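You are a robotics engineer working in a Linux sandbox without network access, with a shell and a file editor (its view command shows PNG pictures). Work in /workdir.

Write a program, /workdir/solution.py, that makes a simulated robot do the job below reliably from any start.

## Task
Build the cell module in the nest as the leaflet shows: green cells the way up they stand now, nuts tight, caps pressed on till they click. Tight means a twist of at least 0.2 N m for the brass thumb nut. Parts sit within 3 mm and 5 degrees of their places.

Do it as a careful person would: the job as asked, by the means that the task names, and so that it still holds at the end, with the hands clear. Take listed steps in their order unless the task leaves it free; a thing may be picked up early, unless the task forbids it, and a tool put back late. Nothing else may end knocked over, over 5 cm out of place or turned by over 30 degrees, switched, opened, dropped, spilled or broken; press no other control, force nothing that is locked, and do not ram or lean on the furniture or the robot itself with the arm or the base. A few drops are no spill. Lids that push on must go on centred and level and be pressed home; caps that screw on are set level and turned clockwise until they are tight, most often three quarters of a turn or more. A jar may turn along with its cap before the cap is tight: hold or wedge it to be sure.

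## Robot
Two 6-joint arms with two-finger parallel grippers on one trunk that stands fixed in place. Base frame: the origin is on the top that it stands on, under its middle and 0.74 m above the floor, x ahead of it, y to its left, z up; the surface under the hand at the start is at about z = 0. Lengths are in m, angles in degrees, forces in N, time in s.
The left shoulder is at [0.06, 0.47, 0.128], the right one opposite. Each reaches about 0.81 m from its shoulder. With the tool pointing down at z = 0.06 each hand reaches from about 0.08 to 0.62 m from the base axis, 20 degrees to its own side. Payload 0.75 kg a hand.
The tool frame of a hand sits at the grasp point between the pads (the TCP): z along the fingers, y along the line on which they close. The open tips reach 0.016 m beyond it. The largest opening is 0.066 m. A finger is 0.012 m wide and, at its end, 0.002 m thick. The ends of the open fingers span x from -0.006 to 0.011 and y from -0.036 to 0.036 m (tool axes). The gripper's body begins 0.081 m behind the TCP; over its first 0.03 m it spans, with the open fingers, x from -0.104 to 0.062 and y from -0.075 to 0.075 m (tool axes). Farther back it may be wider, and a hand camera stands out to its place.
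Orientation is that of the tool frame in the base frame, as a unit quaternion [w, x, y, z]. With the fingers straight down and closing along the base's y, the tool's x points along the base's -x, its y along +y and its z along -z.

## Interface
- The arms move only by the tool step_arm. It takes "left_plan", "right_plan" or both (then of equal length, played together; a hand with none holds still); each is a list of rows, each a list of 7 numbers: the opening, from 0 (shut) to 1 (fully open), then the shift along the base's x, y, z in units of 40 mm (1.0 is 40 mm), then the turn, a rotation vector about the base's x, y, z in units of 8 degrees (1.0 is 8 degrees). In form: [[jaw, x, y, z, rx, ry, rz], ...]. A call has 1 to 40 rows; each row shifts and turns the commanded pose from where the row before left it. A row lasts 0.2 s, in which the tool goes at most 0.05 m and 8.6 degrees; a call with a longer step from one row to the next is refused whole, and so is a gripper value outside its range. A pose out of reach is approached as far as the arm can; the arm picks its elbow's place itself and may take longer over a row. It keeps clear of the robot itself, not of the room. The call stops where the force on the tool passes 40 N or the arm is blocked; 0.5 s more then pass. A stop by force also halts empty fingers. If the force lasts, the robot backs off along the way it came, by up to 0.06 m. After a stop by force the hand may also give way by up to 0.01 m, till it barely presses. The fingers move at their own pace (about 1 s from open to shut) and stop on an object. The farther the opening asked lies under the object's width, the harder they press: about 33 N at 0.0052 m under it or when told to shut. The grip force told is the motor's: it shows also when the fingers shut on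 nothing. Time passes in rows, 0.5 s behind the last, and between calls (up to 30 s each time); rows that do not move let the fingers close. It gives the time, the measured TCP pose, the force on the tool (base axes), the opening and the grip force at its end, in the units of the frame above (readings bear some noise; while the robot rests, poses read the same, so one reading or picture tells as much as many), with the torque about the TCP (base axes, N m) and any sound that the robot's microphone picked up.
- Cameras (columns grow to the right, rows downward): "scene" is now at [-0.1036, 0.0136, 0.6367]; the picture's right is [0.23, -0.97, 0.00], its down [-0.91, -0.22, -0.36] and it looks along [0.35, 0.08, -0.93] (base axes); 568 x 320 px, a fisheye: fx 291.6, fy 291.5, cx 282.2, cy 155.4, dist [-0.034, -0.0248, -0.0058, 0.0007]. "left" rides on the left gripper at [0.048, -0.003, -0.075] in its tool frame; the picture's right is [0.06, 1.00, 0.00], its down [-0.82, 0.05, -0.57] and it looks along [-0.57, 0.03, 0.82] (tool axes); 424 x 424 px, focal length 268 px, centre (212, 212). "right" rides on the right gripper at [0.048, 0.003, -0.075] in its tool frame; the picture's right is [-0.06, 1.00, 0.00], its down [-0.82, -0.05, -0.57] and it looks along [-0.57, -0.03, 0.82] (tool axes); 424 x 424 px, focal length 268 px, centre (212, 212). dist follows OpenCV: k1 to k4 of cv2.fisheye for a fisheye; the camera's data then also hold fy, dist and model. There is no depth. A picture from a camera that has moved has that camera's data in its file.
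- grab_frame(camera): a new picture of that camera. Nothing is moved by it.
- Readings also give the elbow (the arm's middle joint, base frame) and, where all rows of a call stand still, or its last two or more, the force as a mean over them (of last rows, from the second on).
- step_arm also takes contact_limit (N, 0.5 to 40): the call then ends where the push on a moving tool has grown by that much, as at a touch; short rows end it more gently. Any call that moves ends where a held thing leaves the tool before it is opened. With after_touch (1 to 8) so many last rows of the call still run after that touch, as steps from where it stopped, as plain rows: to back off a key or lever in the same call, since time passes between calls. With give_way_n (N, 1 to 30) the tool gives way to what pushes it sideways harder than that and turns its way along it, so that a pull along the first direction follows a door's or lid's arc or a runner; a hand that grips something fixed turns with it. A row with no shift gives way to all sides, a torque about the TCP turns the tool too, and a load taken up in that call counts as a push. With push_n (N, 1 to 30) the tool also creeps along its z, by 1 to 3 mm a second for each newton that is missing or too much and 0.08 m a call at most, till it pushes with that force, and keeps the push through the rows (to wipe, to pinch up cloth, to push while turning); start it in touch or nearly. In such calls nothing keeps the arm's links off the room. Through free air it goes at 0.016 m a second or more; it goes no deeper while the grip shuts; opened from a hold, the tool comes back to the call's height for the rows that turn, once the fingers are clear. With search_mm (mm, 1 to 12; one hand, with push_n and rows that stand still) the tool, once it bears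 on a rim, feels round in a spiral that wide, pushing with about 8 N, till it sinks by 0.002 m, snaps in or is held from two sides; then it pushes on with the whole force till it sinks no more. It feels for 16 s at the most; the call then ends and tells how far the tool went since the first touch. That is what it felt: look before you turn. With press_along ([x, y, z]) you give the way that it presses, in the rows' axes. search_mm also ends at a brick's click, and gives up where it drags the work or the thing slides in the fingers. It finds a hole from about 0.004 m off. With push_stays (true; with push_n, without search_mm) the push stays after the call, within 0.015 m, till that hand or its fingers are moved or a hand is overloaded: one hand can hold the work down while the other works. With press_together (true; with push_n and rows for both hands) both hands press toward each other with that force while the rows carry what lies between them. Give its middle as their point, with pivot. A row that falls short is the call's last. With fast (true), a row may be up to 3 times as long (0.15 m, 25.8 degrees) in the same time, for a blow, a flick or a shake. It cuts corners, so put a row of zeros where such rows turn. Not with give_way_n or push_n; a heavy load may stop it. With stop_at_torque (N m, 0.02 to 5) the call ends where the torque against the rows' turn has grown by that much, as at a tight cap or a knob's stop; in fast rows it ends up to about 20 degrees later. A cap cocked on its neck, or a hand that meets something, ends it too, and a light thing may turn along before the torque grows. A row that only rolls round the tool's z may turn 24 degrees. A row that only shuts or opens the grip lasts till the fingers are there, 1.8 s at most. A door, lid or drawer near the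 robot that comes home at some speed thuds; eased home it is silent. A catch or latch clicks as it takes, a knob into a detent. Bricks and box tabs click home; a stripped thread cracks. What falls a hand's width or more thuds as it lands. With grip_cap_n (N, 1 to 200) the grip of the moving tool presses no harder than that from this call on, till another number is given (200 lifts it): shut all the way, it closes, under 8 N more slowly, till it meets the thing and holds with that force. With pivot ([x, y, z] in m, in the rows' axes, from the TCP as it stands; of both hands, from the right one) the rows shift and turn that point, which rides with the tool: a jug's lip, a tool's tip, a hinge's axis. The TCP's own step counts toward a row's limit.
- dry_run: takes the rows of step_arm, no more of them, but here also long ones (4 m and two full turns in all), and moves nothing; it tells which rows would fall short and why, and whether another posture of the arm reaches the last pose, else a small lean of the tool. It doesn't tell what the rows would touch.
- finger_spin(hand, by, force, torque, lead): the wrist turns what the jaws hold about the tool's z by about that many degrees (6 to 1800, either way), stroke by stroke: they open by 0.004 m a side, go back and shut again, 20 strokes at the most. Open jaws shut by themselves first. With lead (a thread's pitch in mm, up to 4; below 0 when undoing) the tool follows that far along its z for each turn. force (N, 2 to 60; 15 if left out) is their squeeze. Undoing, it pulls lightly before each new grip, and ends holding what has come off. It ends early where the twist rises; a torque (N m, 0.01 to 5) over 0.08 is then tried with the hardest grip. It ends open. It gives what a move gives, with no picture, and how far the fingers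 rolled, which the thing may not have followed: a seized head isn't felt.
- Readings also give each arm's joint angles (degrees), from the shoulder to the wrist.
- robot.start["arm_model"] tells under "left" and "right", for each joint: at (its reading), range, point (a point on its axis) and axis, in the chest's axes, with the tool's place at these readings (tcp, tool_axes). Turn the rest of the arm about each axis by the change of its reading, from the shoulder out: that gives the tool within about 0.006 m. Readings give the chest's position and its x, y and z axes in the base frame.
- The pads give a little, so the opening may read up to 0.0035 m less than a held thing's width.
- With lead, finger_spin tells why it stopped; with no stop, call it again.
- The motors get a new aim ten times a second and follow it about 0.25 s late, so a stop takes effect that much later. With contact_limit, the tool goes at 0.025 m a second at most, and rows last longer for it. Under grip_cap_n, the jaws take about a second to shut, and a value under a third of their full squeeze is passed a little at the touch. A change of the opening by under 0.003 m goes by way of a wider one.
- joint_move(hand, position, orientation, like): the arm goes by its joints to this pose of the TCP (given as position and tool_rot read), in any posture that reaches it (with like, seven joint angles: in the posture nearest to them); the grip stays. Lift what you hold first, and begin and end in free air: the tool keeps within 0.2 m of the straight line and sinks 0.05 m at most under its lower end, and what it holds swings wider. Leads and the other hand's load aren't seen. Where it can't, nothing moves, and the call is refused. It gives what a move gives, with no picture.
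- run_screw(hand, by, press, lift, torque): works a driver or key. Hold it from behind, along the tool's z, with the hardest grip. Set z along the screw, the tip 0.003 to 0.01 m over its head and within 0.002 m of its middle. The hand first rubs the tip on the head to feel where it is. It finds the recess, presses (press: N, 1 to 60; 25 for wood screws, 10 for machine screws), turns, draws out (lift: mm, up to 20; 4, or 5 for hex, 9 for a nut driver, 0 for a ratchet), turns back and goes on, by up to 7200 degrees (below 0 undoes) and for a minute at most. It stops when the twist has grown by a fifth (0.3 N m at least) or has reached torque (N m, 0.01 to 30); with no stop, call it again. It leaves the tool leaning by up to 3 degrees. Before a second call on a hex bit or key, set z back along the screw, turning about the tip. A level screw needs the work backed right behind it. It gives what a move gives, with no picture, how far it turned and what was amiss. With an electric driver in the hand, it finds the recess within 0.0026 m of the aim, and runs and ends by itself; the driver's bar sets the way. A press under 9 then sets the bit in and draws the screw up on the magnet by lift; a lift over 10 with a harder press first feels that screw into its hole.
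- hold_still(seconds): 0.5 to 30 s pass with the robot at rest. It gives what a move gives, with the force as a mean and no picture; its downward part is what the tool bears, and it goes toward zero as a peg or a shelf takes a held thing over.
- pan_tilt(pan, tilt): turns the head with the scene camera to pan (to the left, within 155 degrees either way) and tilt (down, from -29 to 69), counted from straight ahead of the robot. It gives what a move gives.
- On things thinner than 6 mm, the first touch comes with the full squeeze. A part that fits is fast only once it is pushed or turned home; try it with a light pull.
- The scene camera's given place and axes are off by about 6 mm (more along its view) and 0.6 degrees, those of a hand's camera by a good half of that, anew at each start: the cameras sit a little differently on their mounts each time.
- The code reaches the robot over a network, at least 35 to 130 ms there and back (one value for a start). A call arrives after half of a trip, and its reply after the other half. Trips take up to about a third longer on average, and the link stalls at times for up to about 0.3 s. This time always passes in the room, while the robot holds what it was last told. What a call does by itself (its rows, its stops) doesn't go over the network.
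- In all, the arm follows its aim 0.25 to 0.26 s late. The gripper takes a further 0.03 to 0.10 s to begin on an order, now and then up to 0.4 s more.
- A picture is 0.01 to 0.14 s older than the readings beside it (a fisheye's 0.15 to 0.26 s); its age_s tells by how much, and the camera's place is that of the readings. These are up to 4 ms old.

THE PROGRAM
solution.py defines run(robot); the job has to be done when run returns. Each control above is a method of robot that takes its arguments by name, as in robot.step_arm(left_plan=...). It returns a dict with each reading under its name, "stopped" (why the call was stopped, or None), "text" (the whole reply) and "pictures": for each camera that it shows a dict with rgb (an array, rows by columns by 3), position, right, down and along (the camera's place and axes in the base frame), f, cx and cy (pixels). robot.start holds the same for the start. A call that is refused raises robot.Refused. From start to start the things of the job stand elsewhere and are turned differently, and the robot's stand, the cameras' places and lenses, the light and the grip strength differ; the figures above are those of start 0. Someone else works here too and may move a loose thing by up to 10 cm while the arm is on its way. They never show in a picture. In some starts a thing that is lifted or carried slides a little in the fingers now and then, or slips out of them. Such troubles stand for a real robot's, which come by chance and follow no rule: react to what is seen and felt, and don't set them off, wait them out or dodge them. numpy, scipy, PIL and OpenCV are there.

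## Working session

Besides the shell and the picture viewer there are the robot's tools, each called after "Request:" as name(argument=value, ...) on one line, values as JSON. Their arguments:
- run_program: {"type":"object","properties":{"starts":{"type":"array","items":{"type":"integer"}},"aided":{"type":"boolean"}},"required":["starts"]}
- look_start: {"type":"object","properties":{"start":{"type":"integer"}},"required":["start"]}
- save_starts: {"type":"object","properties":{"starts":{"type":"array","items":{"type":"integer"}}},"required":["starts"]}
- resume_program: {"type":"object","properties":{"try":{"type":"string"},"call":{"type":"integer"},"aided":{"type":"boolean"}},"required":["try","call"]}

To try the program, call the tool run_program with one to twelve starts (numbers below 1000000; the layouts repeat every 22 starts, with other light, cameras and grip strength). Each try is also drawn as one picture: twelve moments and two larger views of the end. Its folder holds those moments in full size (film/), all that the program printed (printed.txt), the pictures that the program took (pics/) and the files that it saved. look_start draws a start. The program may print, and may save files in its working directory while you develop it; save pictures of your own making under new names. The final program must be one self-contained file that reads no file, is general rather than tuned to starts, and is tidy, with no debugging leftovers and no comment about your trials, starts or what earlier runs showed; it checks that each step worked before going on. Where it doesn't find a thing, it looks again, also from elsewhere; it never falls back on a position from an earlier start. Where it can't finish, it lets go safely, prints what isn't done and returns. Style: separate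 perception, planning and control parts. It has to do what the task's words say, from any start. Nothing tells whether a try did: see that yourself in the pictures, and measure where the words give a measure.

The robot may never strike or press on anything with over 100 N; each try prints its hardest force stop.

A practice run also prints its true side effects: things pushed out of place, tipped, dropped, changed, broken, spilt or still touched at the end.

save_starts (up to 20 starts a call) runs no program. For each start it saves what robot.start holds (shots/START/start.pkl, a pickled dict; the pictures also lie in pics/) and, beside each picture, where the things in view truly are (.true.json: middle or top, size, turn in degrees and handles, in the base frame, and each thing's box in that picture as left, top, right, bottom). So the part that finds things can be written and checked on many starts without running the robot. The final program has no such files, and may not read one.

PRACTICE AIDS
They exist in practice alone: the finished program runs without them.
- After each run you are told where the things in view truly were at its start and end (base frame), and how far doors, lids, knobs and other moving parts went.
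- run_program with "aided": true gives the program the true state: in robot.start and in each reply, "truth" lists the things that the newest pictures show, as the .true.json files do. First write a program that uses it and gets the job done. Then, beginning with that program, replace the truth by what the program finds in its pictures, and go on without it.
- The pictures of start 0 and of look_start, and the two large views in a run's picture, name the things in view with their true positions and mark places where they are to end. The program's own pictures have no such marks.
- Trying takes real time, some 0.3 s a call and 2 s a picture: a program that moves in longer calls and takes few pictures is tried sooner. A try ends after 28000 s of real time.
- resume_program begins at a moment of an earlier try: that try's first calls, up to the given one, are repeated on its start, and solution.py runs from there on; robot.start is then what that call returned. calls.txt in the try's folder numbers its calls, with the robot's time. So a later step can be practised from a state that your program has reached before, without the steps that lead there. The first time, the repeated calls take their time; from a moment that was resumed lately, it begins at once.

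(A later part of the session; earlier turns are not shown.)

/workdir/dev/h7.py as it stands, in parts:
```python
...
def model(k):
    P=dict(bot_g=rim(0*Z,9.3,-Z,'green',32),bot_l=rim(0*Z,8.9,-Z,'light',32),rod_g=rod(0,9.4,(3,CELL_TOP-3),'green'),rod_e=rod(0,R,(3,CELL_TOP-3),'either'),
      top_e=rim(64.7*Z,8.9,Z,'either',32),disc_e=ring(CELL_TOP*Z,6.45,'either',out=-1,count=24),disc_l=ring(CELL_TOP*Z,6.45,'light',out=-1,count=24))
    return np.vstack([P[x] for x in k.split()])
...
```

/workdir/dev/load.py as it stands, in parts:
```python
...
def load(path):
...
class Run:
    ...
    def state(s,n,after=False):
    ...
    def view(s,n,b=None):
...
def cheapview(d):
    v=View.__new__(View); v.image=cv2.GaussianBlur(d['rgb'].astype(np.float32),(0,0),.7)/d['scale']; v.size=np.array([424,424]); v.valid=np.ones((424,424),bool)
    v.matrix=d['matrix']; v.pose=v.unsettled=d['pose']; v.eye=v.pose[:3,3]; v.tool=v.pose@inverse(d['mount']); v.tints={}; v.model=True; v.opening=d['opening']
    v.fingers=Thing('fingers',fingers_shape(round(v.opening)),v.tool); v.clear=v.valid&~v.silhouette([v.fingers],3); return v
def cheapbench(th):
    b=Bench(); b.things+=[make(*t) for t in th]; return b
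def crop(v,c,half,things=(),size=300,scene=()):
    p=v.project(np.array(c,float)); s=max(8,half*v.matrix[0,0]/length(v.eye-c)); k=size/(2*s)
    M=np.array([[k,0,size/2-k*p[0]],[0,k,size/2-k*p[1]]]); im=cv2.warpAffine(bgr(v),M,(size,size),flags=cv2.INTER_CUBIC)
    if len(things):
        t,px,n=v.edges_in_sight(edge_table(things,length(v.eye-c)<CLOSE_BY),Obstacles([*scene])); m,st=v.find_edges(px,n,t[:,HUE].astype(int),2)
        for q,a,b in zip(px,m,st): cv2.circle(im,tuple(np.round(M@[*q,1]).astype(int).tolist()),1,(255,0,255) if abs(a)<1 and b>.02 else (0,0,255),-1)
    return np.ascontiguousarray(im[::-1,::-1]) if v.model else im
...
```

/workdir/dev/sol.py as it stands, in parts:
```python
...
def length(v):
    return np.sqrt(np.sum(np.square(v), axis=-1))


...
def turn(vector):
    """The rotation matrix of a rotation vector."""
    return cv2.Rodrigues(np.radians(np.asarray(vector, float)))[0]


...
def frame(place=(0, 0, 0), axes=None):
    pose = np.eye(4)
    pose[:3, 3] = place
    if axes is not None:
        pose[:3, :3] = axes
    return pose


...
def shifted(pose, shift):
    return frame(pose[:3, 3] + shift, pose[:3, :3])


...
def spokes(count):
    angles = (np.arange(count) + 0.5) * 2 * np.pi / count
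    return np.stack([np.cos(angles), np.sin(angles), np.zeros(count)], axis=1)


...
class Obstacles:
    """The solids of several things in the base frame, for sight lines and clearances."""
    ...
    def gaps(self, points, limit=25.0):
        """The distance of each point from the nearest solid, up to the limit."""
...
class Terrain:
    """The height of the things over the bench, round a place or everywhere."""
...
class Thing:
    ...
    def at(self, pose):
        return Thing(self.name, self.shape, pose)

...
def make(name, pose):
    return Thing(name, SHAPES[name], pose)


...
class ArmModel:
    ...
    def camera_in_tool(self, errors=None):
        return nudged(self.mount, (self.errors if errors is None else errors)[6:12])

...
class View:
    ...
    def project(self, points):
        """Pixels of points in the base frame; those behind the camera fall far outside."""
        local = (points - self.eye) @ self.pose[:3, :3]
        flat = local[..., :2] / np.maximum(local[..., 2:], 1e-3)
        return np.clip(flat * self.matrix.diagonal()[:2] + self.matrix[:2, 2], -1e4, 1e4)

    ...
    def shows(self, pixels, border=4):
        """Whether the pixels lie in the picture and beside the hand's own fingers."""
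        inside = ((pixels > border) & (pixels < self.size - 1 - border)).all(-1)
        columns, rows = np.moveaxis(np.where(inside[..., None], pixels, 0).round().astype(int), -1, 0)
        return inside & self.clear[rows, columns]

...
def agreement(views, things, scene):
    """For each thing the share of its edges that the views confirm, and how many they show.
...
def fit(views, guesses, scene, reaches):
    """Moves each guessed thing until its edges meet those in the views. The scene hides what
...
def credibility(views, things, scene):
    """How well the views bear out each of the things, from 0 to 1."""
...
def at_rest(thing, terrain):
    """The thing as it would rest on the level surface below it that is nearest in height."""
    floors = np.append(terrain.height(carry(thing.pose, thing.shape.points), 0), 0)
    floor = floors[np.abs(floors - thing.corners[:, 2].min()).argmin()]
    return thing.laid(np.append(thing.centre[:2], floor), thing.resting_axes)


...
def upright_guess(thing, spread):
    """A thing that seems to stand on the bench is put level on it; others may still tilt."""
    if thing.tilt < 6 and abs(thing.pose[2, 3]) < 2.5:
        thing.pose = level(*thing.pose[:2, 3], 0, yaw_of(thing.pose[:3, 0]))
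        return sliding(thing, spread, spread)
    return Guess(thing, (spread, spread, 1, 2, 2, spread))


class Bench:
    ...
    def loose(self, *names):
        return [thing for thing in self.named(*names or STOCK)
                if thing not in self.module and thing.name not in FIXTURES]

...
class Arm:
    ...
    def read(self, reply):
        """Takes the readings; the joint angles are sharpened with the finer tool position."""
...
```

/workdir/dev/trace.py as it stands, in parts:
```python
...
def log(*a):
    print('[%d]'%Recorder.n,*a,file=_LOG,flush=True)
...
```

View /workdir/tmp/m.png

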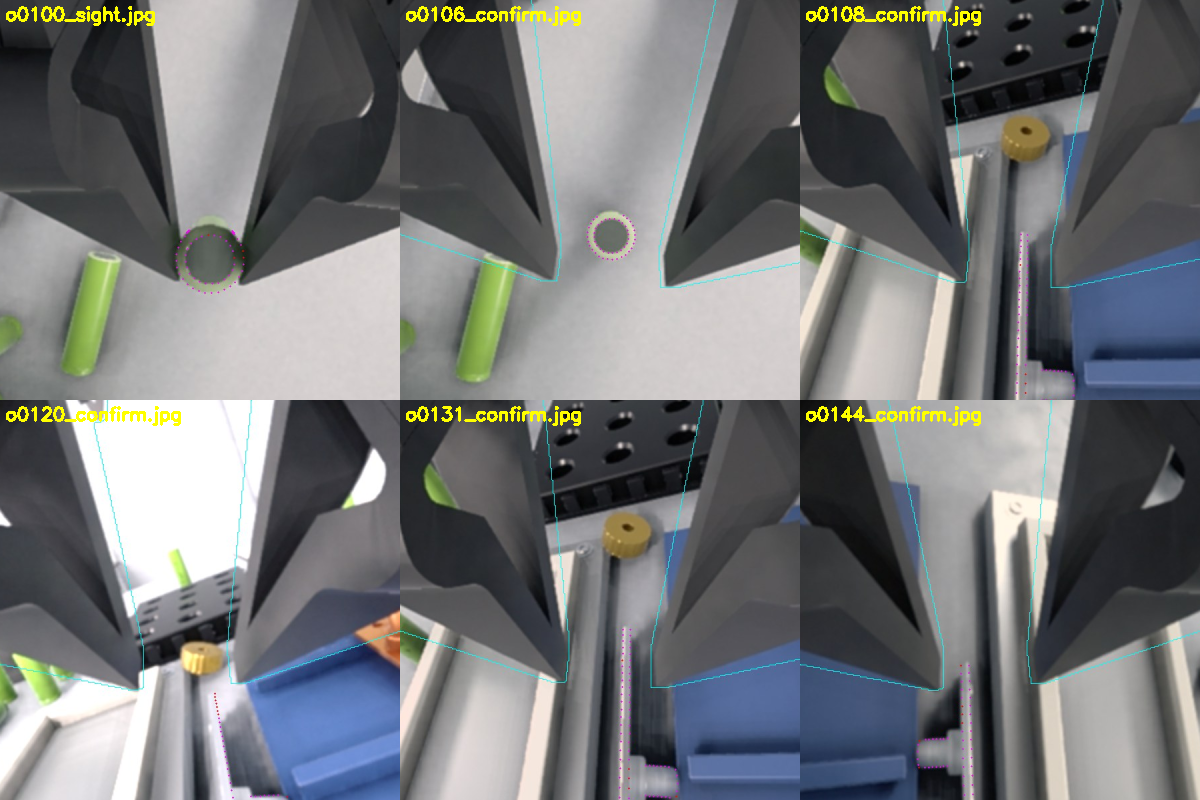

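```bash
cd /workdir/dev && cat > k1.py <<'E'
from load import *
import re
out=[]; rng=np.random.default_rng(0)
for d in sys.argv[2:]:
    L=open('/workdir/runs/%s/log.txt'%d).read().split('\n'); R=None; seen=0
    for i,l in enumerate(L):
        m=re.match(r'\[(\d+)\]   confirm (.*) (True|False) (\S+)',l)
        if not m or (d=='034_start14' and int(m[1])>740): continue
        n,name=int(m[1]),m[2]
        if name in('cell','plate','carrier') and float(m[4])>0.45 and rng.random()>(0.05 if name=='cell' else .3): continue
        if any('  set_down' in x for x in L[max(0,i-9):i]) and not any('PLAN' in x for x in L[i-2:i]): continue
        R=R or Run(d); b=R.state(n); v=R.view(n,b); c=b.bench.loose(name)
        pl=[x for x in L[i-2:i] if 'PLAN '+name in x]
        if pl:
            k=[np.array(x.split(),float) for x in re.findall(r'\[([^\]]*)\]',pl[-1])[1:]]; k=k[0:2] if 'final' in pl[-1] else k[2:4]; pose=frame(k[0],turn(k[1]))
        elif c: pose=min(c,key=lambda t:length(v.project(t.centre)-212)).pose
        else: continue
        t=make(name,pose)
        if length(v.eye-t.centre)>330: continue
        th=[(x.name,x.pose) for x in b.bench.things[3:] if x.name!=name or length(x.centre-t.centre)>14]
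        out.append((d,n,name,float(m[4]),pose,th,dict(rgb=v.rgb,scale=(cv2.GaussianBlur(v.rgb.astype(np.float32),(0,0),.7)/np.maximum(v.image,1e-6))[212,212],matrix=v.matrix,pose=v.pose,mount=v.model.camera_in_tool(),opening=v.opening)))
pickle.dump(out,open('/workdir/tmp/conf%s.pkl'%sys.argv[1],'wb')); print(len(out))
E
L=$(cd ../runs; for d in 02[5-9]_* 03[234]_*; do [ -f $d/cp85.pkl ] && echo $d; done | grep -v "033_start63\|025_start19"); export OMP_NUM_THREADS=1 OPENBLAS_NUM_THREADS=1
python k1.py a $(echo "$L" | awk 'NR%2==1') & python k1.py b $(echo "$L" | awk 'NR%2==0'); wait
cat > k2.py <<'E'
from load import *
import sol, collections
np.set_printoptions(precision=2,suppress=True,linewidth=220)
D=pickle.load(open('/workdir/tmp/conf%s.pkl'%sys.argv[1],'rb')); rng=np.random.default_rng(1); res=[]
marks=sol.aluminium_marks
def multi(bench,thing,views):
    others=bench.things
    trials=[thing.at(shifted(thing.pose,o)) for o in (0*X,*5*spokes(4))]+[at_rest(thing,Terrain(others,thing.centre))]
    fit(views,[upright_guess(t,4) for t in trials],others,(12,8,5,3,2,2))
    sol.aluminium_marks=lambda *a:1.0; raw=credibility(views,trials,others); sol.aluminium_marks=marks
    return raw,credibility(views,trials,others),[length(t.centre-trials[0].centre) for t in trials]
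for d,n,name,sc,pose,th,vd in D:
    v=cheapview(vd); bench=cheapbench(th); t=make(name,pose); r=multi(bench,t,[v]); neg=[]
    for k in range(3 if name=='aluminium bar' else 1):
        for _ in range(20):
            u=t.at(shifted(pose,np.append(rng.normal(size=2)*(60 if 'bar' in name else 40),0)))
            if length(u.centre-t.centre)>35 and v.shows(v.project(u.centre),60) and Obstacles(bench.things+[t]).gaps(u.corners+5*Z).min()>3:
                neg.append(multi(bench,u,[v])); break
    res.append((d,n,name,sc,t.tilt,r,neg))
pickle.dump(res,open('/workdir/tmp/confres%s.pkl'%sys.argv[1],'wb'))
E
python k2.py a & python k2.py b; wait
cat > k3.py <<'E'
import pickle,numpy as np,collections
np.set_printoptions(precision=2,suppress=True,linewidth=220)
res=sum((pickle.load(open('/workdir/tmp/confres%s.pkl'%k,'rb')) for k in 'ab'),[])
for name in sorted({r[2] for r in res}):
    R=[r for r in res if r[2]==name]; neg=[x for r in R for x in r[6]]
    print(name,len(R),'single',np.percentile([r[5][1][0] for r in R],[5,10,25,50]),'multi',np.percentile([r[5][1].max() for r in R],[5,10,25,50]),'neg',len(neg),np.sort([x[1].max() for x in neg])[-4:])
    if name=='aluminium bar': print('   raw',np.sort([r[5][0].max() for r in R])[:14],'neg raw',np.sort([x[0].max() for x in neg])[-8:])
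    for r in R:
        s=r[5][1]
        if s.max()>s[0]+0.08: print('    ',r[0],r[1],'tilt %.0f'%r[4],s,np.array(r[5][2]).round(0))
E
python k3.py
```

```text
189
193
aluminium bar 66 single [0.26 0.34 0.42 0.63] multi [0.32 0.37 0.42 0.63] neg 156 [0.13 0.14 0.17 0.17]
   raw [0.63 0.64 0.67 0.68 0.69 0.71 0.71 0.73 0.73 0.74 0.75 0.75 0.76 0.76] neg raw [0.23 0.25 0.26 0.26 0.27 0.27 0.33 0.34]
     034_start17 144 tilt 109 [0.25 0.   0.38 0.4  0.   0.25] [0. 0. 2. 4. 4. 0.]
black cap 69 single [0.55 0.58 0.6  0.67] multi [0.57 0.59 0.62 0.69] neg 66 [0.   0.01 0.04 0.05]
     028_start28 675 tilt 90 [0.59 0.77 0.38 0.41 0.77 0.6 ] [0. 5. 1. 4. 5. 0.]
     034_start17 716 tilt 0 [0.44 0.39 0.03 0.29 0.57 0.44] [0. 1. 8. 1. 1. 0.]
     034_start4 691 tilt 90 [0.51 0.43 0.61 0.47 0.35 0.51] [0. 6. 1. 1. 5. 0.]
carrier 3 single [0.44 0.45 0.49 0.55] multi [0.44 0.45 0.49 0.55] neg 1 [0.01]
cell 33 single [0.48 0.69 0.75 0.78] multi [0.6  0.72 0.75 0.78] neg 31 [0.02 0.02 0.16 0.35]
     025_start18 145 tilt 91 [0.6  0.59 0.58 0.72 0.61 0.59] [0. 6. 5. 3. 2. 1.]
     026_start39 333 tilt 90 [0.31 0.06 0.12 0.47 0.27 0.34] [0. 5. 5. 2. 2. 1.]
copper bar 48 single [0.18 0.58 0.79 0.85] multi [0.53 0.61 0.79 0.86] neg 42 [0.03 0.03 0.04 0.31]
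     025_start15 387 tilt 37 [0.07 0.15 0.06 0.07 0.51 0.09] [0. 3. 5. 8. 7. 6.]
     027_start51 399 tilt 52 [0.52 0.6  0.21 0.18 0.55 0.2 ] [0. 3. 5. 5. 4. 3.]
     027_start51 415 tilt 35 [0.37 0.37 0.33 0.3  0.35 0.57] [0. 0. 2. 5. 2. 6.]
nut 85 single [0.54 0.58 0.62 0.67] multi [0.55 0.59 0.62 0.68] neg 81 [0. 0. 0. 0.]
plate 15 single [0.66 0.68 0.69 0.74] multi [0.66 0.68 0.69 0.76] neg 7 [0.   0.01 0.01 0.02]
red cap 63 single [0.53 0.59 0.65 0.74] multi [0.53 0.59 0.66 0.74] neg 61 [0.   0.   0.   0.01]
     026_start41 690 tilt 2 [0.63 0.53 0.55 0.23 0.24 0.75] [0. 1. 1. 3. 4. 2.]
     034_start14 679 tilt 0 [0.23 0.22 0.11 0.24 0.33 0.23] [0. 4. 6. 4. 4. 0.]
```

```bash
cd /workdir/dev && cat > k4.py <<'E'
from load import *
np.set_printoptions(precision=2,suppress=True,linewidth=220)
D=[x for k in 'ab' for x in pickle.load(open('/workdir/tmp/conf%s.pkl'%k,'rb')) if x[0]=='034_start14' and x[2]=='red cap']; ims=[]
for d,n,name,sc,pose,th,vd in D[:4]:
    v=cheapview(vd); bench=cheapbench(th); thing=make(name,pose); others=bench.things
    trials=[thing.at(shifted(thing.pose,o)) for o in (0*X,*5*spokes(4))]+[at_rest(thing,Terrain(others,thing.centre))]
    fit([v],[upright_guess(t,4) for t in trials],others,(12,8,5,3,2,2)); s=credibility([v],trials,others)
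    print(n,s,agreement([v],trials,others)[0],[round(t.tilt) for t in trials],trials[-1].pose[:3,3],length(v.eye-thing.centre))
    ims+=[crop(v,thing.centre,22,[trials[k]],280) for k in (s.argmax(),-1)]
cv2.imwrite('/workdir/tmp/m.png',np.vstack([np.hstack(ims[0::2]),np.hstack(ims[1::2])]))
E
python k4.py
```

```text
658 [0.31 0.19 0.26 0.25 0.24 0.32] [0.36 0.26 0.33 0.34 0.33 0.39] [40, 40, 40, 41, 40, 0] [187.6   47.15  -0.  ] 157.43830610438127
660 [0.26 0.06 0.22 0.26 0.14 0.25] [0.3  0.1  0.27 0.31 0.22 0.29] [40, 40, 40, 40, 40, 0] [189.37  46.95   0.  ] 137.83958460408687
679 [0.23 0.22 0.11 0.24 0.33 0.23] [0.27 0.28 0.2  0.29 0.38 0.27] [0, 0, 0, 0, 0, 0] [ 171.27 -160.75   -0.  ] 143.54863604365897
733 [0.58 0.21 0.22 0.35 0.31 0.58] [0.7  0.26 0.27 0.42 0.38 0.7 ] [0, 0, 0, 0, 0, 0] [ 102.79 -176.17    0.  ] 143.2709740018605
```

View /workdir/tmp/m.png

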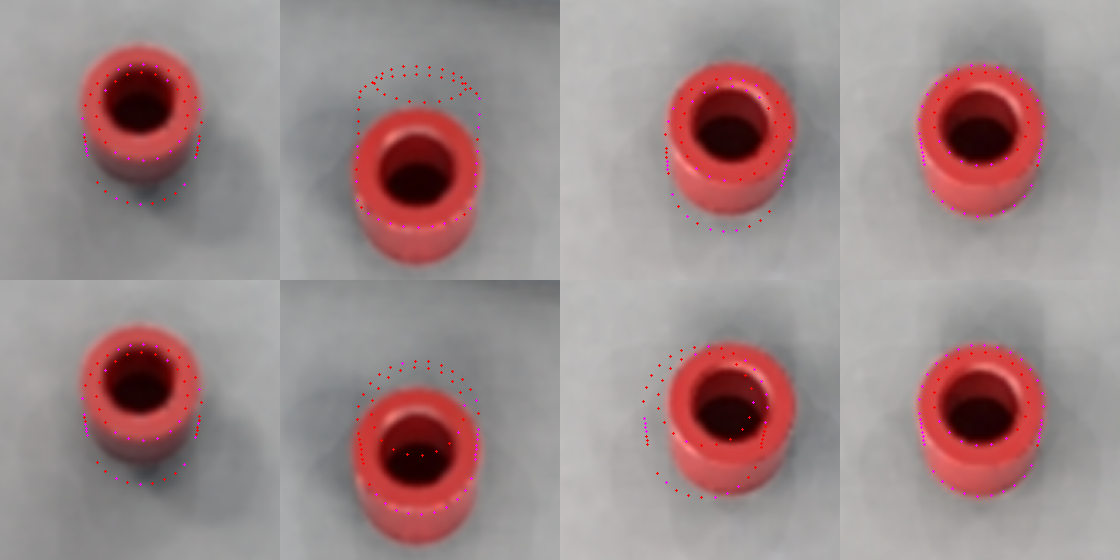

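```bash
cd /workdir && ls src && wc -l src/* && cat src/20_shapes.py src/35_finding.py
```

```text
10_geometry.py
20_shapes.py
25_robot.py
30_views.py
35_finding.py
40_bench.py
45_planning.py
48_seats.py
50_control.py
60_handling.py
70_job.py
   232 src/10_geometry.py
   271 src/20_shapes.py
   144 src/25_robot.py
   302 src/30_views.py
   277 src/35_finding.py
   185 src/40_bench.py
   350 src/45_planning.py
    96 src/48_seats.py
   196 src/50_control.py
   268 src/60_handling.py
   214 src/70_job.py
  2535 total
# ======================================================================================
# The shapes of the things
# ======================================================================================

# An edge is sought where a mix of red, green and blue falls. "either" takes a rise as well, and
# "any" takes every change of colour.
HUES = {"light": (1 / 3, 1 / 3, 1 / 3), "dark": (-1 / 3, -1 / 3, -1 / 3), "any": (0, 0, 0),
        "either": (1 / 3, 1 / 3, 1 / 3), "green": (-0.5, 1, -0.5), "blue": (-1, 0, 1),
        "brass": (0.5, 0.5, -1), "copper": (1, 0, -1), "red": (1, -0.5, -0.5)}
HUE_NAMES = list(HUES)
HUE_MIXES = np.array(list(HUES.values()), np.float32)

# The columns of a table of edge samples. A sample is seen while its front face is turned
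# towards the camera and its back face away; OUT points to the side where its hue falls.
# A sample with a RADIUS lies on a rod's axis and stands for the rod's left or right side.
POINT, ALONG, OUT, FRONT, BACK = (slice(3 * k, 3 * k + 3) for k in range(5))
HUE, RADIUS, OWNER = 15, 16, 17


def samples(points, along, out, front, back, hue, radius=0.0):
    columns = np.broadcast_arrays(points, along, out, front, back)
    return np.column_stack([*columns, np.tile((HUE_NAMES.index(hue), radius, 0), (len(points), 1))])


def points_along(a, b, spacing):
    count = max(2, round(length(b - a) / spacing))
    return a + (np.arange(count)[:, None] + 0.5) / count * (b - a)


def outline(points, along, one, other, hue):
    """The edge between two faces, seen while it is on the thing's outline."""
    return np.vstack([samples(points, along, one + other, one, other, hue),
                      samples(points, along, one + other, other, one, hue)])


def slab_outline(long, wide, zs, hue, spacing=6.0):
    half = np.array([long, wide, zs[1] - zs[0]]) / 2
    tables = []
    for along, one, other in ((X, Y, Z), (Y, Z, X), (Z, X, Y)):
        if along @ half > spacing:
            for a, b in itertools.product((-1, 1), repeat=2):
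                middle = (a * one + b * other) * half + Z * np.mean(zs)
                points = points_along(middle - along * half, middle + along * half, spacing)
                tables.append(outline(points, along, a * one, b * other, hue))
    return np.vstack(tables)


def top_border(long, wide, z, hue, out=1, wall=0, spacing=6.0):
    """A rectangle on a top face. With a wall that faces outwards (1) or inwards (-1) below
    it, only the sides whose wall is turned away are used."""
    half = np.array([long, wide, 0]) / 2
    tables = []
    for along, side in ((X, Y), (X, -Y), (Y, X), (Y, -X)):
        middle = side * half + Z * z
        points = points_along(middle - along * half, middle + along * half, spacing)
        tables.append(samples(points, along, out * side, Z, wall * side if wall else -Z, hue))
    return np.vstack(tables)


def ring(centre, radius, hue, out=1, wall=0, face=Z, count=16):
    """A circle on a flat face, with the same options as top_border."""
    radial = spokes(count)
    return samples(centre + radius * radial, np.cross(Z, radial), out * radial, face,
                   wall * radial if wall else -face, hue)


def rim(centre, radius, face, hue, count=20):
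    """The rim at the end of a cylinder, seen where it is on the outline."""
    radial = spokes(count)
    return outline(centre + radius * radial, np.cross(Z, radial), face, radial, hue)


def rod(x, radius, zs, hue, spacing=3.0):
    """The two sides of an upright cylinder."""
    points = points_along(np.array([x, 0, zs[0]]), np.array([x, 0, zs[1]]), spacing)
    return np.vstack([samples(points, Z, Z, Z, Z, hue, side * radius) for side in (-1, 1)])


class Shape:
    """Convex solids, a table of edge samples, and the tint by which the thing is known.
    Details, if there are any, take the place of the edges in views from close by."""

    def __init__(self, solids, edges=(), tint=None, details=()):
        self.solids, self.tint = solids, tint
        self.edges = np.vstack([np.zeros((0, OWNER + 1)), *edges])
        self.details = np.vstack(details) if details else self.edges
        self.planes = np.array([solid.planes for solid in solids])
        self.centres = np.array([solid.centre for solid in solids])
        self.radii = np.array([solid.radius for solid in solids])
        self.corners = np.vstack([solid.corners for solid in solids])
        self.centre, self.height = self.centres[0], self.corners[:, 2].max()

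    def points(self):
        return surface(self.solids, 12.0)

    def hull_normals(self):
        return ConvexHull(self.corners).equations[:, :3]


class Thing:
    """A shape at a pose. Its origin is the middle of its underside."""

    def __init__(self, name, shape, pose):
        self.name, self.shape, self.pose = name, shape, pose

    @property
    def centre(self):
        return carry(self.pose, self.shape.centre)

    @property
    def corners(self):
        return carry(self.pose, self.shape.corners)

    @property
    def tilt(self):
        return angle_between(self.pose[:3, 2], Z)

    @property
    def resting_axes(self):
        """The axes once the thing lies on the side of its hull that is most nearly down."""
        normals = self.shape.hull_normals @ self.pose[:3, :3].T
        return turn_onto(normals[normals[:, 2].argmin()], -Z) @ self.pose[:3, :3]

    def at(self, pose):
        return Thing(self.name, self.shape, pose)

    def laid(self, spot, axes):
        """The thing with these axes, its middle over a spot, and its lowest point as high as that."""
        lowest = (self.shape.corners @ axes[2]).min()
        return self.at(frame((spot - axes @ self.shape.centre) * (1, 1, 0) + Z * (spot[2] - lowest), axes))


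NEST_FLOOR, NEST_TOP = 12.0, 22.0
CARRIER_LONG, CARRIER_WIDE, CARRIER_TOP, POCKET_FLOOR = 190.0, 58.0, 30.0, 4.0
STUD_X, STUD_SHOULDER, STUD_TOP = 84.0, 59.0, 85.0
PLATE_TOP, PIN_X, PIN_TOP = 10.0, 12.0, 17.0
CELL_RADIUS, CELL_TOP = 9.2, 65.0
BAR_LONG, BAR_WIDE, BAR_TOP = 92.0, 22.0, 3.0
BAR_STUD_X, BAR_PIN_X, POST_X, POST_RADIUS, POST_FOOT, POST_TOP = 35.0, -37.0, -13.0, 5.0, 9.0, 21.0
NUT_RADIUS, NUT_TOP, HUB_RADIUS, HUB_TOP = 13.0, 14.2, 6.0, 4.4
CAP_RADIUS, CAP_SHOULDER, CAP_TOP = 9.0, 15.5, 17.8
POCKETS = [((k - 2.5) * 22.0 + row * 5.5, row * 12.5) for row in (1, -1) for k in range(6)]


def nest_shape():
    walls = [block((-106, 106), (side * 30, side * 40), (NEST_FLOOR, NEST_TOP)) for side in (-1, 1)]
    ends = [block((side * 96, side * 106), (-40, 40), (NEST_FLOOR, NEST_TOP)) for side in (-1, 1)]
    return Shape([slab(250, 105, (0, NEST_FLOOR)), *walls, *ends],
                 [top_border(212.4, 80.2, NEST_TOP, "light", wall=1),
                  top_border(192.2, 60.5, NEST_TOP, "light", out=-1, wall=-1),
                  top_border(250.5, 105.1, 11.5, "either", wall=1)], "grey")


def rest_shape():
    ribs = [block((x - 4, x + 4), (-40, 40), (6, 14)) for x in (-73, -1)]
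    return Shape([slab(250, 90, (0, 6)), *ribs], [slab_outline(250.9, 90.7, (0, 5.8), "blue")], "blue")


def leaflet_shape():
    """The leaning board with the leaflet. Its origin is the middle of its front foot."""
    slope = np.array([0, 0.51, 0.86])
    foot = samples(points_along(-210 * X, 210 * X, 10.0) + Z, X, -Y, Z, -Z, "light")
    sides = [samples(side * 210 * X + points_along(0 * slope, 60 * slope, 4.0), slope, side * X, Z, -Z, "light")
             for side in (-1, 1)]
    corners = [side * 212 * X + corner for side in (-1, 1) for corner in (0 * Y, 175 * Y, 340 * slope)]
    return Shape([Solid(corners)], [foot, *sides], "grey")


def carrier_shape():
    posts = [drum(6.4, (CARRIER_TOP, STUD_SHOULDER), x) for x in (-STUD_X, STUD_X)]
    studs = [drum(3.0, (STUD_SHOULDER, STUD_TOP), x) for x in (-STUD_X, STUD_X)]
    mouths = [ring(np.array([x, y, CARRIER_TOP]), 10.9, "light", count=12) for x, y in POCKETS]
    border = slab_outline(CARRIER_LONG, CARRIER_WIDE, (0, CARRIER_TOP), "dark")
    return Shape([slab(CARRIER_LONG, CARRIER_WIDE, (0, CARRIER_TOP)), *posts, *studs], [border], "dark",
                 [border, *(mouth[np.abs(mouth[:, OUT] @ X) < 0.9] for mouth in mouths)])


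def plate_shape():
    pins = [drum(2.0, (PLATE_TOP, PIN_TOP), x) for x in (-PIN_X, PIN_X)]
    return Shape([slab(CARRIER_LONG, CARRIER_WIDE, (0, PLATE_TOP)), *pins],
                 [slab_outline(CARRIER_LONG, CARRIER_WIDE, (0, PLATE_TOP), "dark", 4.0)], "dark")


def cell_shape():
    top, sides = CELL_TOP * Z, (3, CELL_TOP - 3)
    edges = [rim(0 * Z, CELL_RADIUS, -Z, "green"), rim(top, CELL_RADIUS, Z, "green"),
             ring(top, 6.45, "either", out=-1), rod(0, CELL_RADIUS, sides, "green")]
    details = [rim(0 * Z, 9.3, -Z, "green", 32), rim(0 * Z, 8.9, -Z, "light", 32), rim(top - 0.3 * Z, 8.9, Z, "either", 32),
               ring(top, 6.45, "either", out=-1, count=24), rod(0, 9.4, sides, "green"), rod(0, CELL_RADIUS, sides, "either")]
    return Shape([drum(CELL_RADIUS, (0, CELL_TOP))], edges, "green", details)


def bar_flanks():
    """The long borders of a bar's two narrow sides, seen from nearly straight before them."""
    tables = []
    for side, (z, out) in itertools.product((-Y, Y), ((0, -Z), (BAR_TOP, Z))):
        points = points_along(-BAR_LONG / 2 * X, BAR_LONG / 2 * X, 3.0) + side * BAR_WIDE / 2 + Z * z
        tables.append(samples(points, X, out, 0.2 * side - out, -0.8 * side - out, "light"))
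    return np.vstack(tables)


def bar_shape(hue):
    solids = [slab(BAR_LONG, BAR_WIDE, (0, BAR_TOP)), drum(8.0, (BAR_TOP, POST_FOOT), POST_X),
              drum(POST_RADIUS, (POST_FOOT, POST_TOP), POST_X)]
    edges = [ring(np.array([x, 0, BAR_TOP]), radius, "light" if hue == "either" else hue, out=-1, count=12)
             for x, radius in ((BAR_STUD_X, 3.3), (BAR_PIN_X, 2.4))]
    edges += [rim(np.array([POST_X, 0, POST_TOP - 0.7]), POST_RADIUS, Z, "either", 12),
              rod(POST_X, POST_RADIUS, (POST_FOOT, POST_TOP - 2), "either", 1.5)]
    if hue == "copper":
        return Shape(solids, [slab_outline(BAR_LONG, BAR_WIDE, (0, BAR_TOP), hue, 3.0), *edges], hue)
    top, underside = (top_border(BAR_LONG, BAR_WIDE, z, hue, spacing=3.0) for z in (BAR_TOP, 0))
    underside[:, FRONT.start:BACK.stop] *= -1
    return Shape(solids, [top, underside, bar_flanks(), *edges], "grey")


def nut_shape():
    return Shape([drum(NUT_RADIUS, (HUB_TOP, NUT_TOP)), drum(HUB_RADIUS, (0, HUB_TOP))],
                 [rim(HUB_TOP * Z, NUT_RADIUS, -Z, "brass", 28), rim(NUT_TOP * Z, NUT_RADIUS, Z, "brass", 28),
                  ring(NUT_TOP * Z, 3.4, "dark", count=12), ring(0 * Z, 3.4, "dark", face=-Z, count=12),
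                  rod(0, NUT_RADIUS, (HUB_TOP + 1, NUT_TOP - 1), "brass"), rim(0 * Z, HUB_RADIUS, -Z, "either", 12)], "brass")


def cap_shape(tint):
    def contour(hue, count):
        return [rim(0 * Z, CAP_RADIUS, -Z, hue, count), rim(CAP_SHOULDER * Z, CAP_RADIUS, Z, hue, count),
                rod(0, CAP_RADIUS, (1, CAP_SHOULDER - 1), hue, 2.0)]

    return Shape([drum(CAP_RADIUS, (0, CAP_TOP))], contour(tint, 20), tint,
                 [*contour("any", 28), ring(CAP_TOP * Z, 6.8, "any", count=20)])


SHAPES = {"nest": nest_shape(), "rest": rest_shape(), "leaflet": leaflet_shape(), "carrier": carrier_shape(),
          "rack": Shape([slab(180, 137, (0, 21))], [slab_outline(178, 135, (0, 20.5), "dark")], "dark"),
          "plate": plate_shape(), "cell": cell_shape(), "nut": nut_shape(),
          "copper bar": bar_shape("copper"), "aluminium bar": bar_shape("either"),
          "red cap": cap_shape("red"), "black cap": cap_shape("dark")}
FIXTURES = ("nest", "rest", "rack", "leaflet")


def make(name, pose):
    return Thing(name, SHAPES[name], pose)


def edge_table(things, close=False):
    """The edge samples of several things in the base frame."""
    tables = []
    for number, thing in enumerate(things):
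        table = (thing.shape.details if close else thing.shape.edges).copy()
        table[:, :HUE] = (table[:, :HUE].reshape(-1, 3) @ thing.pose[:3, :3].T).reshape(-1, HUE)
        table[:, POINT] += thing.pose[:3, 3]
        table[:, OWNER] = number
        tables.append(table)
    return np.vstack(tables)


def facing_edges(table, eye):
    """The samples of a table that are turned towards an eye."""
    sight = eye - table[:, POINT]
    facing = (dot(sight, table[:, FRONT]) > 0.08 * length(sight)) & (dot(sight, table[:, BACK]) < 0)
    towards = sight - dot(sight, table[:, ALONG])[:, None] * table[:, ALONG]
    rods = (table[:, RADIUS] != 0) & (length(towards) > np.maximum(0.12 * length(sight), 1.3 * np.abs(table[:, RADIUS])))
    sides, towards = table[rods], towards[rods]
    share = sides[:, RADIUS, None] / length(towards)[:, None]
    sideways = np.sign(share) * np.cross(sides[:, ALONG], unit(towards))
    sides[:, OUT] = np.abs(share) * unit(towards) + np.sqrt(1 - share ** 2) * sideways
    sides[:, POINT] += np.abs(sides[:, RADIUS, None]) * sides[:, OUT]
    return np.vstack([table[facing], sides])


# ======================================================================================
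# Perception: finding the things on the bench
# ======================================================================================


def oblong(long, wide, yaw, reach, step):
    """A mask of a rectangle on a grid."""
    steps = step * np.arange(-math.ceil(reach / step), math.ceil(reach / step) + 1)
    local = np.stack(np.meshgrid(steps, steps, indexing="ij"), axis=-1) @ turn(Z * yaw)[:2, :2]
    return np.prod(ramp(np.array([long, wide]) / 2 - np.abs(local), -step / 2, step / 2), axis=-1)


def peaks(scores, chart, least, apart):
    """The peaks in a stack of score maps, best first: score, map number, x and y."""
    best, found = scores.max(0), []
    places = chart.points(0)[..., :2]
    while best.max() > least and len(found) < 40:
        row, column = np.unravel_index(best.argmax(), best.shape)
        found.append((best[row, column], scores[:, row, column].argmax(), *places[row, column]))
        cv2.circle(best, (int(column), int(row)), round(apart / chart.step), 0, -1)
    return found


class Finder:
    """Lays several views over a part of the bench and proposes poses of things there.
    Its heights count from a floor, which may be the top of something."""

    def __init__(self, views, area=BENCH, floor=0.0):
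        self.views, self.floor = views, floor
        self.fine, self.coarse = area, Chart(area.low, area.high, 4.0)
        self.weights = [view.bench_weight() for view in views]

    def overheads(self, tint, heights, chart, hidden=()):
        """For each height, the share of the views that show the tint at each place."""
        sums = np.zeros((len(heights), *chart.shape, 2), np.float32)
        for view, weight in zip(self.views, self.weights):
            weight = weight.astype(np.float32) * ~view.silhouette([*STANDS, *hidden], 1)
            layer = np.dstack([weight * view.tinted(tint), weight])
            for total, z in zip(sums, heights):
                total += view.lay(layer, chart, self.floor + z)
        return sums[..., 0] / (sums[..., 1] + 0.15)

    def oblongs(self, tint, z, size, yaws, least, hidden=(), border=None, band=10.0):
        """Poses of rectangles that have the tint (or whose border has), unlike their surroundings."""
        chart = self.coarse
        overhead, scores = self.overheads(tint, [z], chart, hidden)[0], []
        reach = math.hypot(*size) / 2 + 1.5 * band
        for yaw in yaws:
            inside = oblong(*size, yaw, reach, chart.step)
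            around = oblong(*np.add(size, 2 * band), yaw, reach, chart.step) - inside
            if border:
                hollow = oblong(*np.subtract(size, 2 * border), yaw, reach, chart.step)
                inside, around = inside - hollow, around + hollow
            kernel = (inside / inside.sum() - around / around.sum()).astype(np.float32)
            scores.append(cv2.filter2D(overhead, -1, kernel, borderType=cv2.BORDER_REPLICATE))
        return [level(x, y, 0, yaws[turned]) for _, turned, x, y in peaks(np.array(scores), chart, least, max(size[1], 16))[:6]]

    def lumps(self, tint, heights, radius, least, hidden=()):
        """The middles of small lumps of a tint."""
        chart = self.fine if radius < 5 else self.coarse
        scores = np.array([cv2.GaussianBlur(overhead, (0, 0), 0.5 * radius / chart.step)
                           for overhead in self.overheads(tint, heights, chart, hidden)])
        return [np.array([x, y, heights[k]]) for _, k, x, y in peaks(scores, chart, least, 2 * radius + 3)]

    def columns(self, tint, heights, least, hidden=()):
        """The feet of upright columns of a tint."""
        scores = cv2.GaussianBlur(self.overheads(tint, heights, self.coarse, hidden).mean(0), (0, 0), 1.0)
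        return [np.array([x, y, 0.0]) for _, _, x, y in peaks(scores[None], self.coarse, least, 17)]


def about_middle(name, middle, axes):
    return frame(middle - axes @ SHAPES[name].centre, axes)


def on_its_side(yaw):
    return turn(Z * yaw) @ turn(Y * 90)


def bar_poses(stud_hole, pin_hole):
    """The poses of a bar with its holes at these points."""
    along = unit(stud_hole - pin_hole)
    across = unit(np.cross(Z, along))
    flat = np.column_stack([along, across, np.cross(along, across)])
    middle = np.array([(BAR_STUD_X + BAR_PIN_X) / 2, 0, BAR_TOP - 1])
    return [frame((stud_hole + pin_hole) / 2, flat @ turn(X * roll)) @ frame(-middle)
            for roll in (0, -35, 35, -70, 70, -105, 105, 180)]


def tilted_poses(name, middle, tilts):
    """Poses of a round thing about a middle, for pairs of a tilt and a step in its direction."""
    return [about_middle(name, middle, turn(Z * yaw) @ turn(Y * tilt)) for tilt, step in tilts for yaw in range(0, 360, step)]


def cell_proposals(finder, known):
    hidden = [thing for thing in known if thing.name in ("leaflet", "cell")]
    places = [[frame(foot)] for foot in finder.columns("green", (15, 33, 43, 53), 0.25, hidden)]
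    for z in (9, 24):
        for pose in finder.oblongs("green", z, (62, 16), np.arange(0, 180, 15.0), 0.4, hidden, band=5):
            places.append([about_middle("cell", pose[:3, 3] + Z * z, on_its_side(yaw_of(pose[:3, 0]) + end))
                           for end in (0, 180)])
    if len(hidden) > 8:
        middles = finder.lumps("green", np.arange(10, 44, 6.0), 14, 0.2, hidden)
        places += [tilted_poses("cell", middle, ((0, 360), (25, 60), (55, 30), (90, 30))) for middle in middles[:4]]
    return places


def bar_proposals(finder, name, known):
    hidden = [thing for thing in known if thing.name in ("leaflet", "cell", "nut")]
    spots = finder.lumps("spot", np.arange(2, 40, 2.5), 1.5, 0.12, hidden)
    pairs = [(a, b) for number, a in enumerate(spots) for b in spots[:number]
             if abs(length(a - b) - (BAR_STUD_X - BAR_PIN_X)) < 4][:6]
    if name == "copper bar":
        for z in (5, 17):
            found = finder.oblongs("copper", z, (88, 18), np.arange(0, 180, 10.0), 0.3, hidden, band=6)
            pairs += [carry(pose, [(36, 0, z), (-36, 0, z)]) for pose in found[:1]]
    places = [bar_poses(a, b) + bar_poses(b, a) for a, b in pairs]
    for edge in finder.oblongs("line", BAR_WIDE - 1, (88, 5), np.arange(0, 180, 4.0), 0.3, known, band=8)[:3]:
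        places.append([edge @ level(along, 0, BAR_WIDE - 1, yaw) @ frame(axes=turn(X * side * 108))
                       @ frame((0, -side * BAR_WIDE / 2, -BAR_TOP / 2))
                       for along in (-4, 4) for yaw in (0, 180) for side in (-1, 1)])
    return places


def proposals(finder, name, known):
    """Where a thing may be: a list of places, each a list of the poses that it may have there."""
    if name in FIXTURES:
        tint, z, size, options = {"nest": ("cream", NEST_TOP, (212, 80), {"border": 10}),
                                  "rest": ("blue", 6, (250, 90), {}), "rack": ("dark", 15, (178, 136), {}),
                                  "leaflet": ("paper", 0, (420, 32), {"band": 20})}[name]
        poses = finder.oblongs(tint, z, size, np.arange(-120, -59, 3.0), 0.12, **options)
        return [[pose @ frame(-16 * Y * (name == "leaflet"))] for pose in poses]
    if name == "cell":
        return cell_proposals(finder, known)
    if name.endswith("bar"):
        return bar_proposals(finder, name, known)
    shape = SHAPES[name]
    hidden = [thing for thing in known if thing.name == "leaflet" or thing.shape.tint == shape.tint]
    if name in ("carrier", "plate"):
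        size = np.array([CARRIER_LONG, CARRIER_WIDE]) + 0.6 * shape.centre[2]
        places = finder.oblongs("dark", shape.centre[2], size, np.arange(0, 180, 4.0), 0.3, hidden)
        return [[make(name, place).laid(place[:3, 3], place[:3, :3] @ turn(X * roll)).pose
                 for roll in ((0, 180) if name == "plate" else (0, -90, 90))] for place in places]
    middles = finder.lumps(shape.tint, np.arange(7, 44, 4.0), NUT_RADIUS if name == "nut" else CAP_RADIUS, 0.4, hidden)
    return [tilted_poses(name, middle, ((0, 360), (35, 60), (90, 30), (145, 60), (180, 360))) for middle in middles[:8]]


def nearest_views(views, point, count=7):
    showing = [view for view in views if view.shows(view.project(point))]
    return sorted(showing, key=lambda view: length(view.eye - point))[:count]


def tint_shown(views, thing, tint, points, obstacles):
    """How much the views show a tint at those of some points of a thing that are in sight."""
    points, values = carry(thing.pose, points), []
    for view in views:
        pixels = view.project(points)
        columns, rows = pixels[view.shows(pixels) & ~obstacles.hide(view.eye, points)].round().astype(int).T
        values += view.tinted(tint, (rows, columns)).tolist()
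    return values


def body_shown(views, thing, obstacles):
    body = thing.shape.solids[0]
    inside = np.vstack([body.centre + share * (body.corners - body.centre) for share in (0.35, 0.8)])
    return tint_shown(views, thing, thing.shape.tint, inside, obstacles)


def aluminium_marks(views, bar, obstacles):
    """A grey bar is told from the grey bench by its dark holes or, if it lies on its side, by the
    bright line of its upper edge, which must stop at its ends."""
    def shown(tint, xs, y, z):
        return np.mean([0.4, *tint_shown(views, bar, tint, [(x, y, z) for x in xs], obstacles)])

    if bar.tilt < 75:
        return ramp(min(shown("spot", [x], 0, BAR_TOP) for x in (BAR_STUD_X, BAR_PIN_X)), -0.2, 0.6)
    upper = math.copysign(BAR_WIDE / 2, bar.pose[2, 1])
    on, *beyond = (shown("line", xs, upper, BAR_TOP / 2) for xs in (range(-40, 41, 10), (-60, -54), (54, 60)))
    return ramp(on - max(beyond), 0, 0.4)


def plate_marks(views, plate, obstacles):
    """The top of the plate has two bright pins, and its underside has none."""
    upright = plate.tilt < 90
    pins = [(x, 0, PLATE_TOP + z if upright else -z) for x in (-PIN_X, PIN_X) for z in (2, 4, 6)]
    shown = ramp(np.mean([0.5, *tint_shown(views, plate, "glint", pins, obstacles)]), 0.1, 0.4)
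    return 0.6 + 0.4 * (shown if upright else 1 - shown)


def credibility(views, things, scene):
    """How well the views bear out each of the things, from 0 to 1."""
    obstacles = Obstacles(scene)
    shares, seen = agreement(views, things, scene)
    scores = shares * seen / (seen + 8)
    for number, thing in enumerate(things):
        scores[number] *= ramp(np.mean([0.5, *body_shown(views, thing, obstacles)]), 0, 0.7)
        if thing.name == "aluminium bar":
            scores[number] *= aluminium_marks(views, thing, obstacles)
        if thing.name == "plate":
            scores[number] *= plate_marks(views, thing, obstacles)
    return scores


def plausible(thing, scene):
    """Whether a thing is not inside another, nor partly inside one of its kind. Cells fit into holes."""
    others = [other for other in scene if thing.name != "cell" or other.name not in ("rack", "carrier", "plate")]
    twins = [other for other in scene if other.name == thing.name]
    return (Obstacles(others).gaps(carry(thing.pose, thing.shape.centres)).min() > -1.5
            and Obstacles(twins).gaps(carry(thing.pose, thing.shape.points)).min() > -3)


def supported(thing, scene):
    return thing.corners[:, 2].min() < 25 or Obstacles(scene).gaps(thing.corners).min() < 6


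def at_rest(thing, terrain):
    """The thing as it would rest on the level surface below it that is nearest in height."""
    floors = np.append(terrain.height(carry(thing.pose, thing.shape.points), 0), 0)
    floor = floors[np.abs(floors - thing.corners[:, 2].min()).argmin()]
    return thing.laid(np.append(thing.centre[:2], floor), thing.resting_axes)


def best_fit(views, name, poses, scene):
    """Fits a thing from several poses, both freely and at rest, which is the likelier. Gives the
    best credibility and the thing as it fits there."""
    free = [make(name, pose) for pose in poses]
    views = nearest_views(views, free[0].centre)
    if not views:
        return 0.0, free[0]
    if free[0].shape.radii[0] > 60:
        fit(views, [sliding(thing) for thing in free], scene, (24, 16, 10, 6))
    fit(views, [sliding(thing) if name in FIXTURES else floating(thing, 4, 15) for thing in free], scene, (7, 5, 3, 2))
    terrain = Terrain(scene, free[0].centre)
    resting = [] if name in FIXTURES else [at_rest(thing, terrain) for thing in free]
    things = free + resting
    for thing in free:
        thing.pose = shifted(thing.pose, -Z * min(0, thing.corners[:, 2].min() + 1.5))
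    fit(views, [sliding(thing, 3, 6) for thing in things], scene, (4, 3, 2))
    scores = credibility(views, things, scene) * [plausible(thing, scene) and supported(thing, scene) for thing in things]
    scores *= 1 if len(views) > 1 or name in FIXTURES else 0.5
    best = np.argmax(scores * [(1 if thing in resting else 0.88) - 0.1 * ramp(thing.tilt, 30, 150) for thing in things])
    return scores[best], things[best]


def recognise(finder, name, known, least):
    """The things of a name that the views show besides the known ones, best first. Finds that
    are much weaker than the best are left for the next time, when more is known."""
    fits = [best_fit(finder.views, name, [shifted(pose, Z * finder.floor) for pose in poses], known)
            for poses in proposals(finder, name, known)]
    found = []
    for score, thing in sorted(fits, key=lambda entry: -entry[0]):
        if score > least and plausible(thing, found):
            found.append(thing)
            least = max(least, 0.65 * score)
    return found


def end_mark(name, view, pixels):
    """A logarithm of brightness on rings of pixels round an end: for a cell or cap the rim's over
    the middle's, and for a nut its span across the rings, which is small unless the hub is there."""
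    colours = cv2.remap(view.image, pixels.astype(np.float32), None, cv2.INTER_LINEAR)
    shades = np.log(colours[..., 2 if name == "cell" else 0] + 0.02)
    return np.median(np.ptp(shades, axis=0)) if name == "nut" else np.median(shades[0]) - np.median(shades[1])


def end_marks(views, thing, scene):
    """The marks of the bottom and the top of a round thing, and how well the views show them."""
    radii = {"cell": (7.9, 2.5), "nut": (5, 6, 7, 8)}.get(thing.name, (6.6, 2.5))
    obstacles, sums = Obstacles(scene), np.zeros((2, 2))
    for view, end in itertools.product(views, (0, 1)):
        points = carry(thing.pose, np.vstack([radius * spokes(16) for radius in radii]) + end * thing.shape.height * Z)
        sight, pixels = view.eye - points.mean(0), view.project(points)
        weight = ramp((2 * end - 1) * thing.pose[:3, 2] @ sight * view.matrix[0, 0] / (sight @ sight), 0.35, 1.0)
        if weight and (view.shows(pixels) & ~obstacles.hide(view.eye, points)).mean() > 0.85:
            sums[end] += weight * end_mark(thing.name, view, pixels.reshape(-1, 16, 2)), weight
    return sums[:, 0] / np.maximum(sums[:, 1], 1e-6), sums[:, 1]
```

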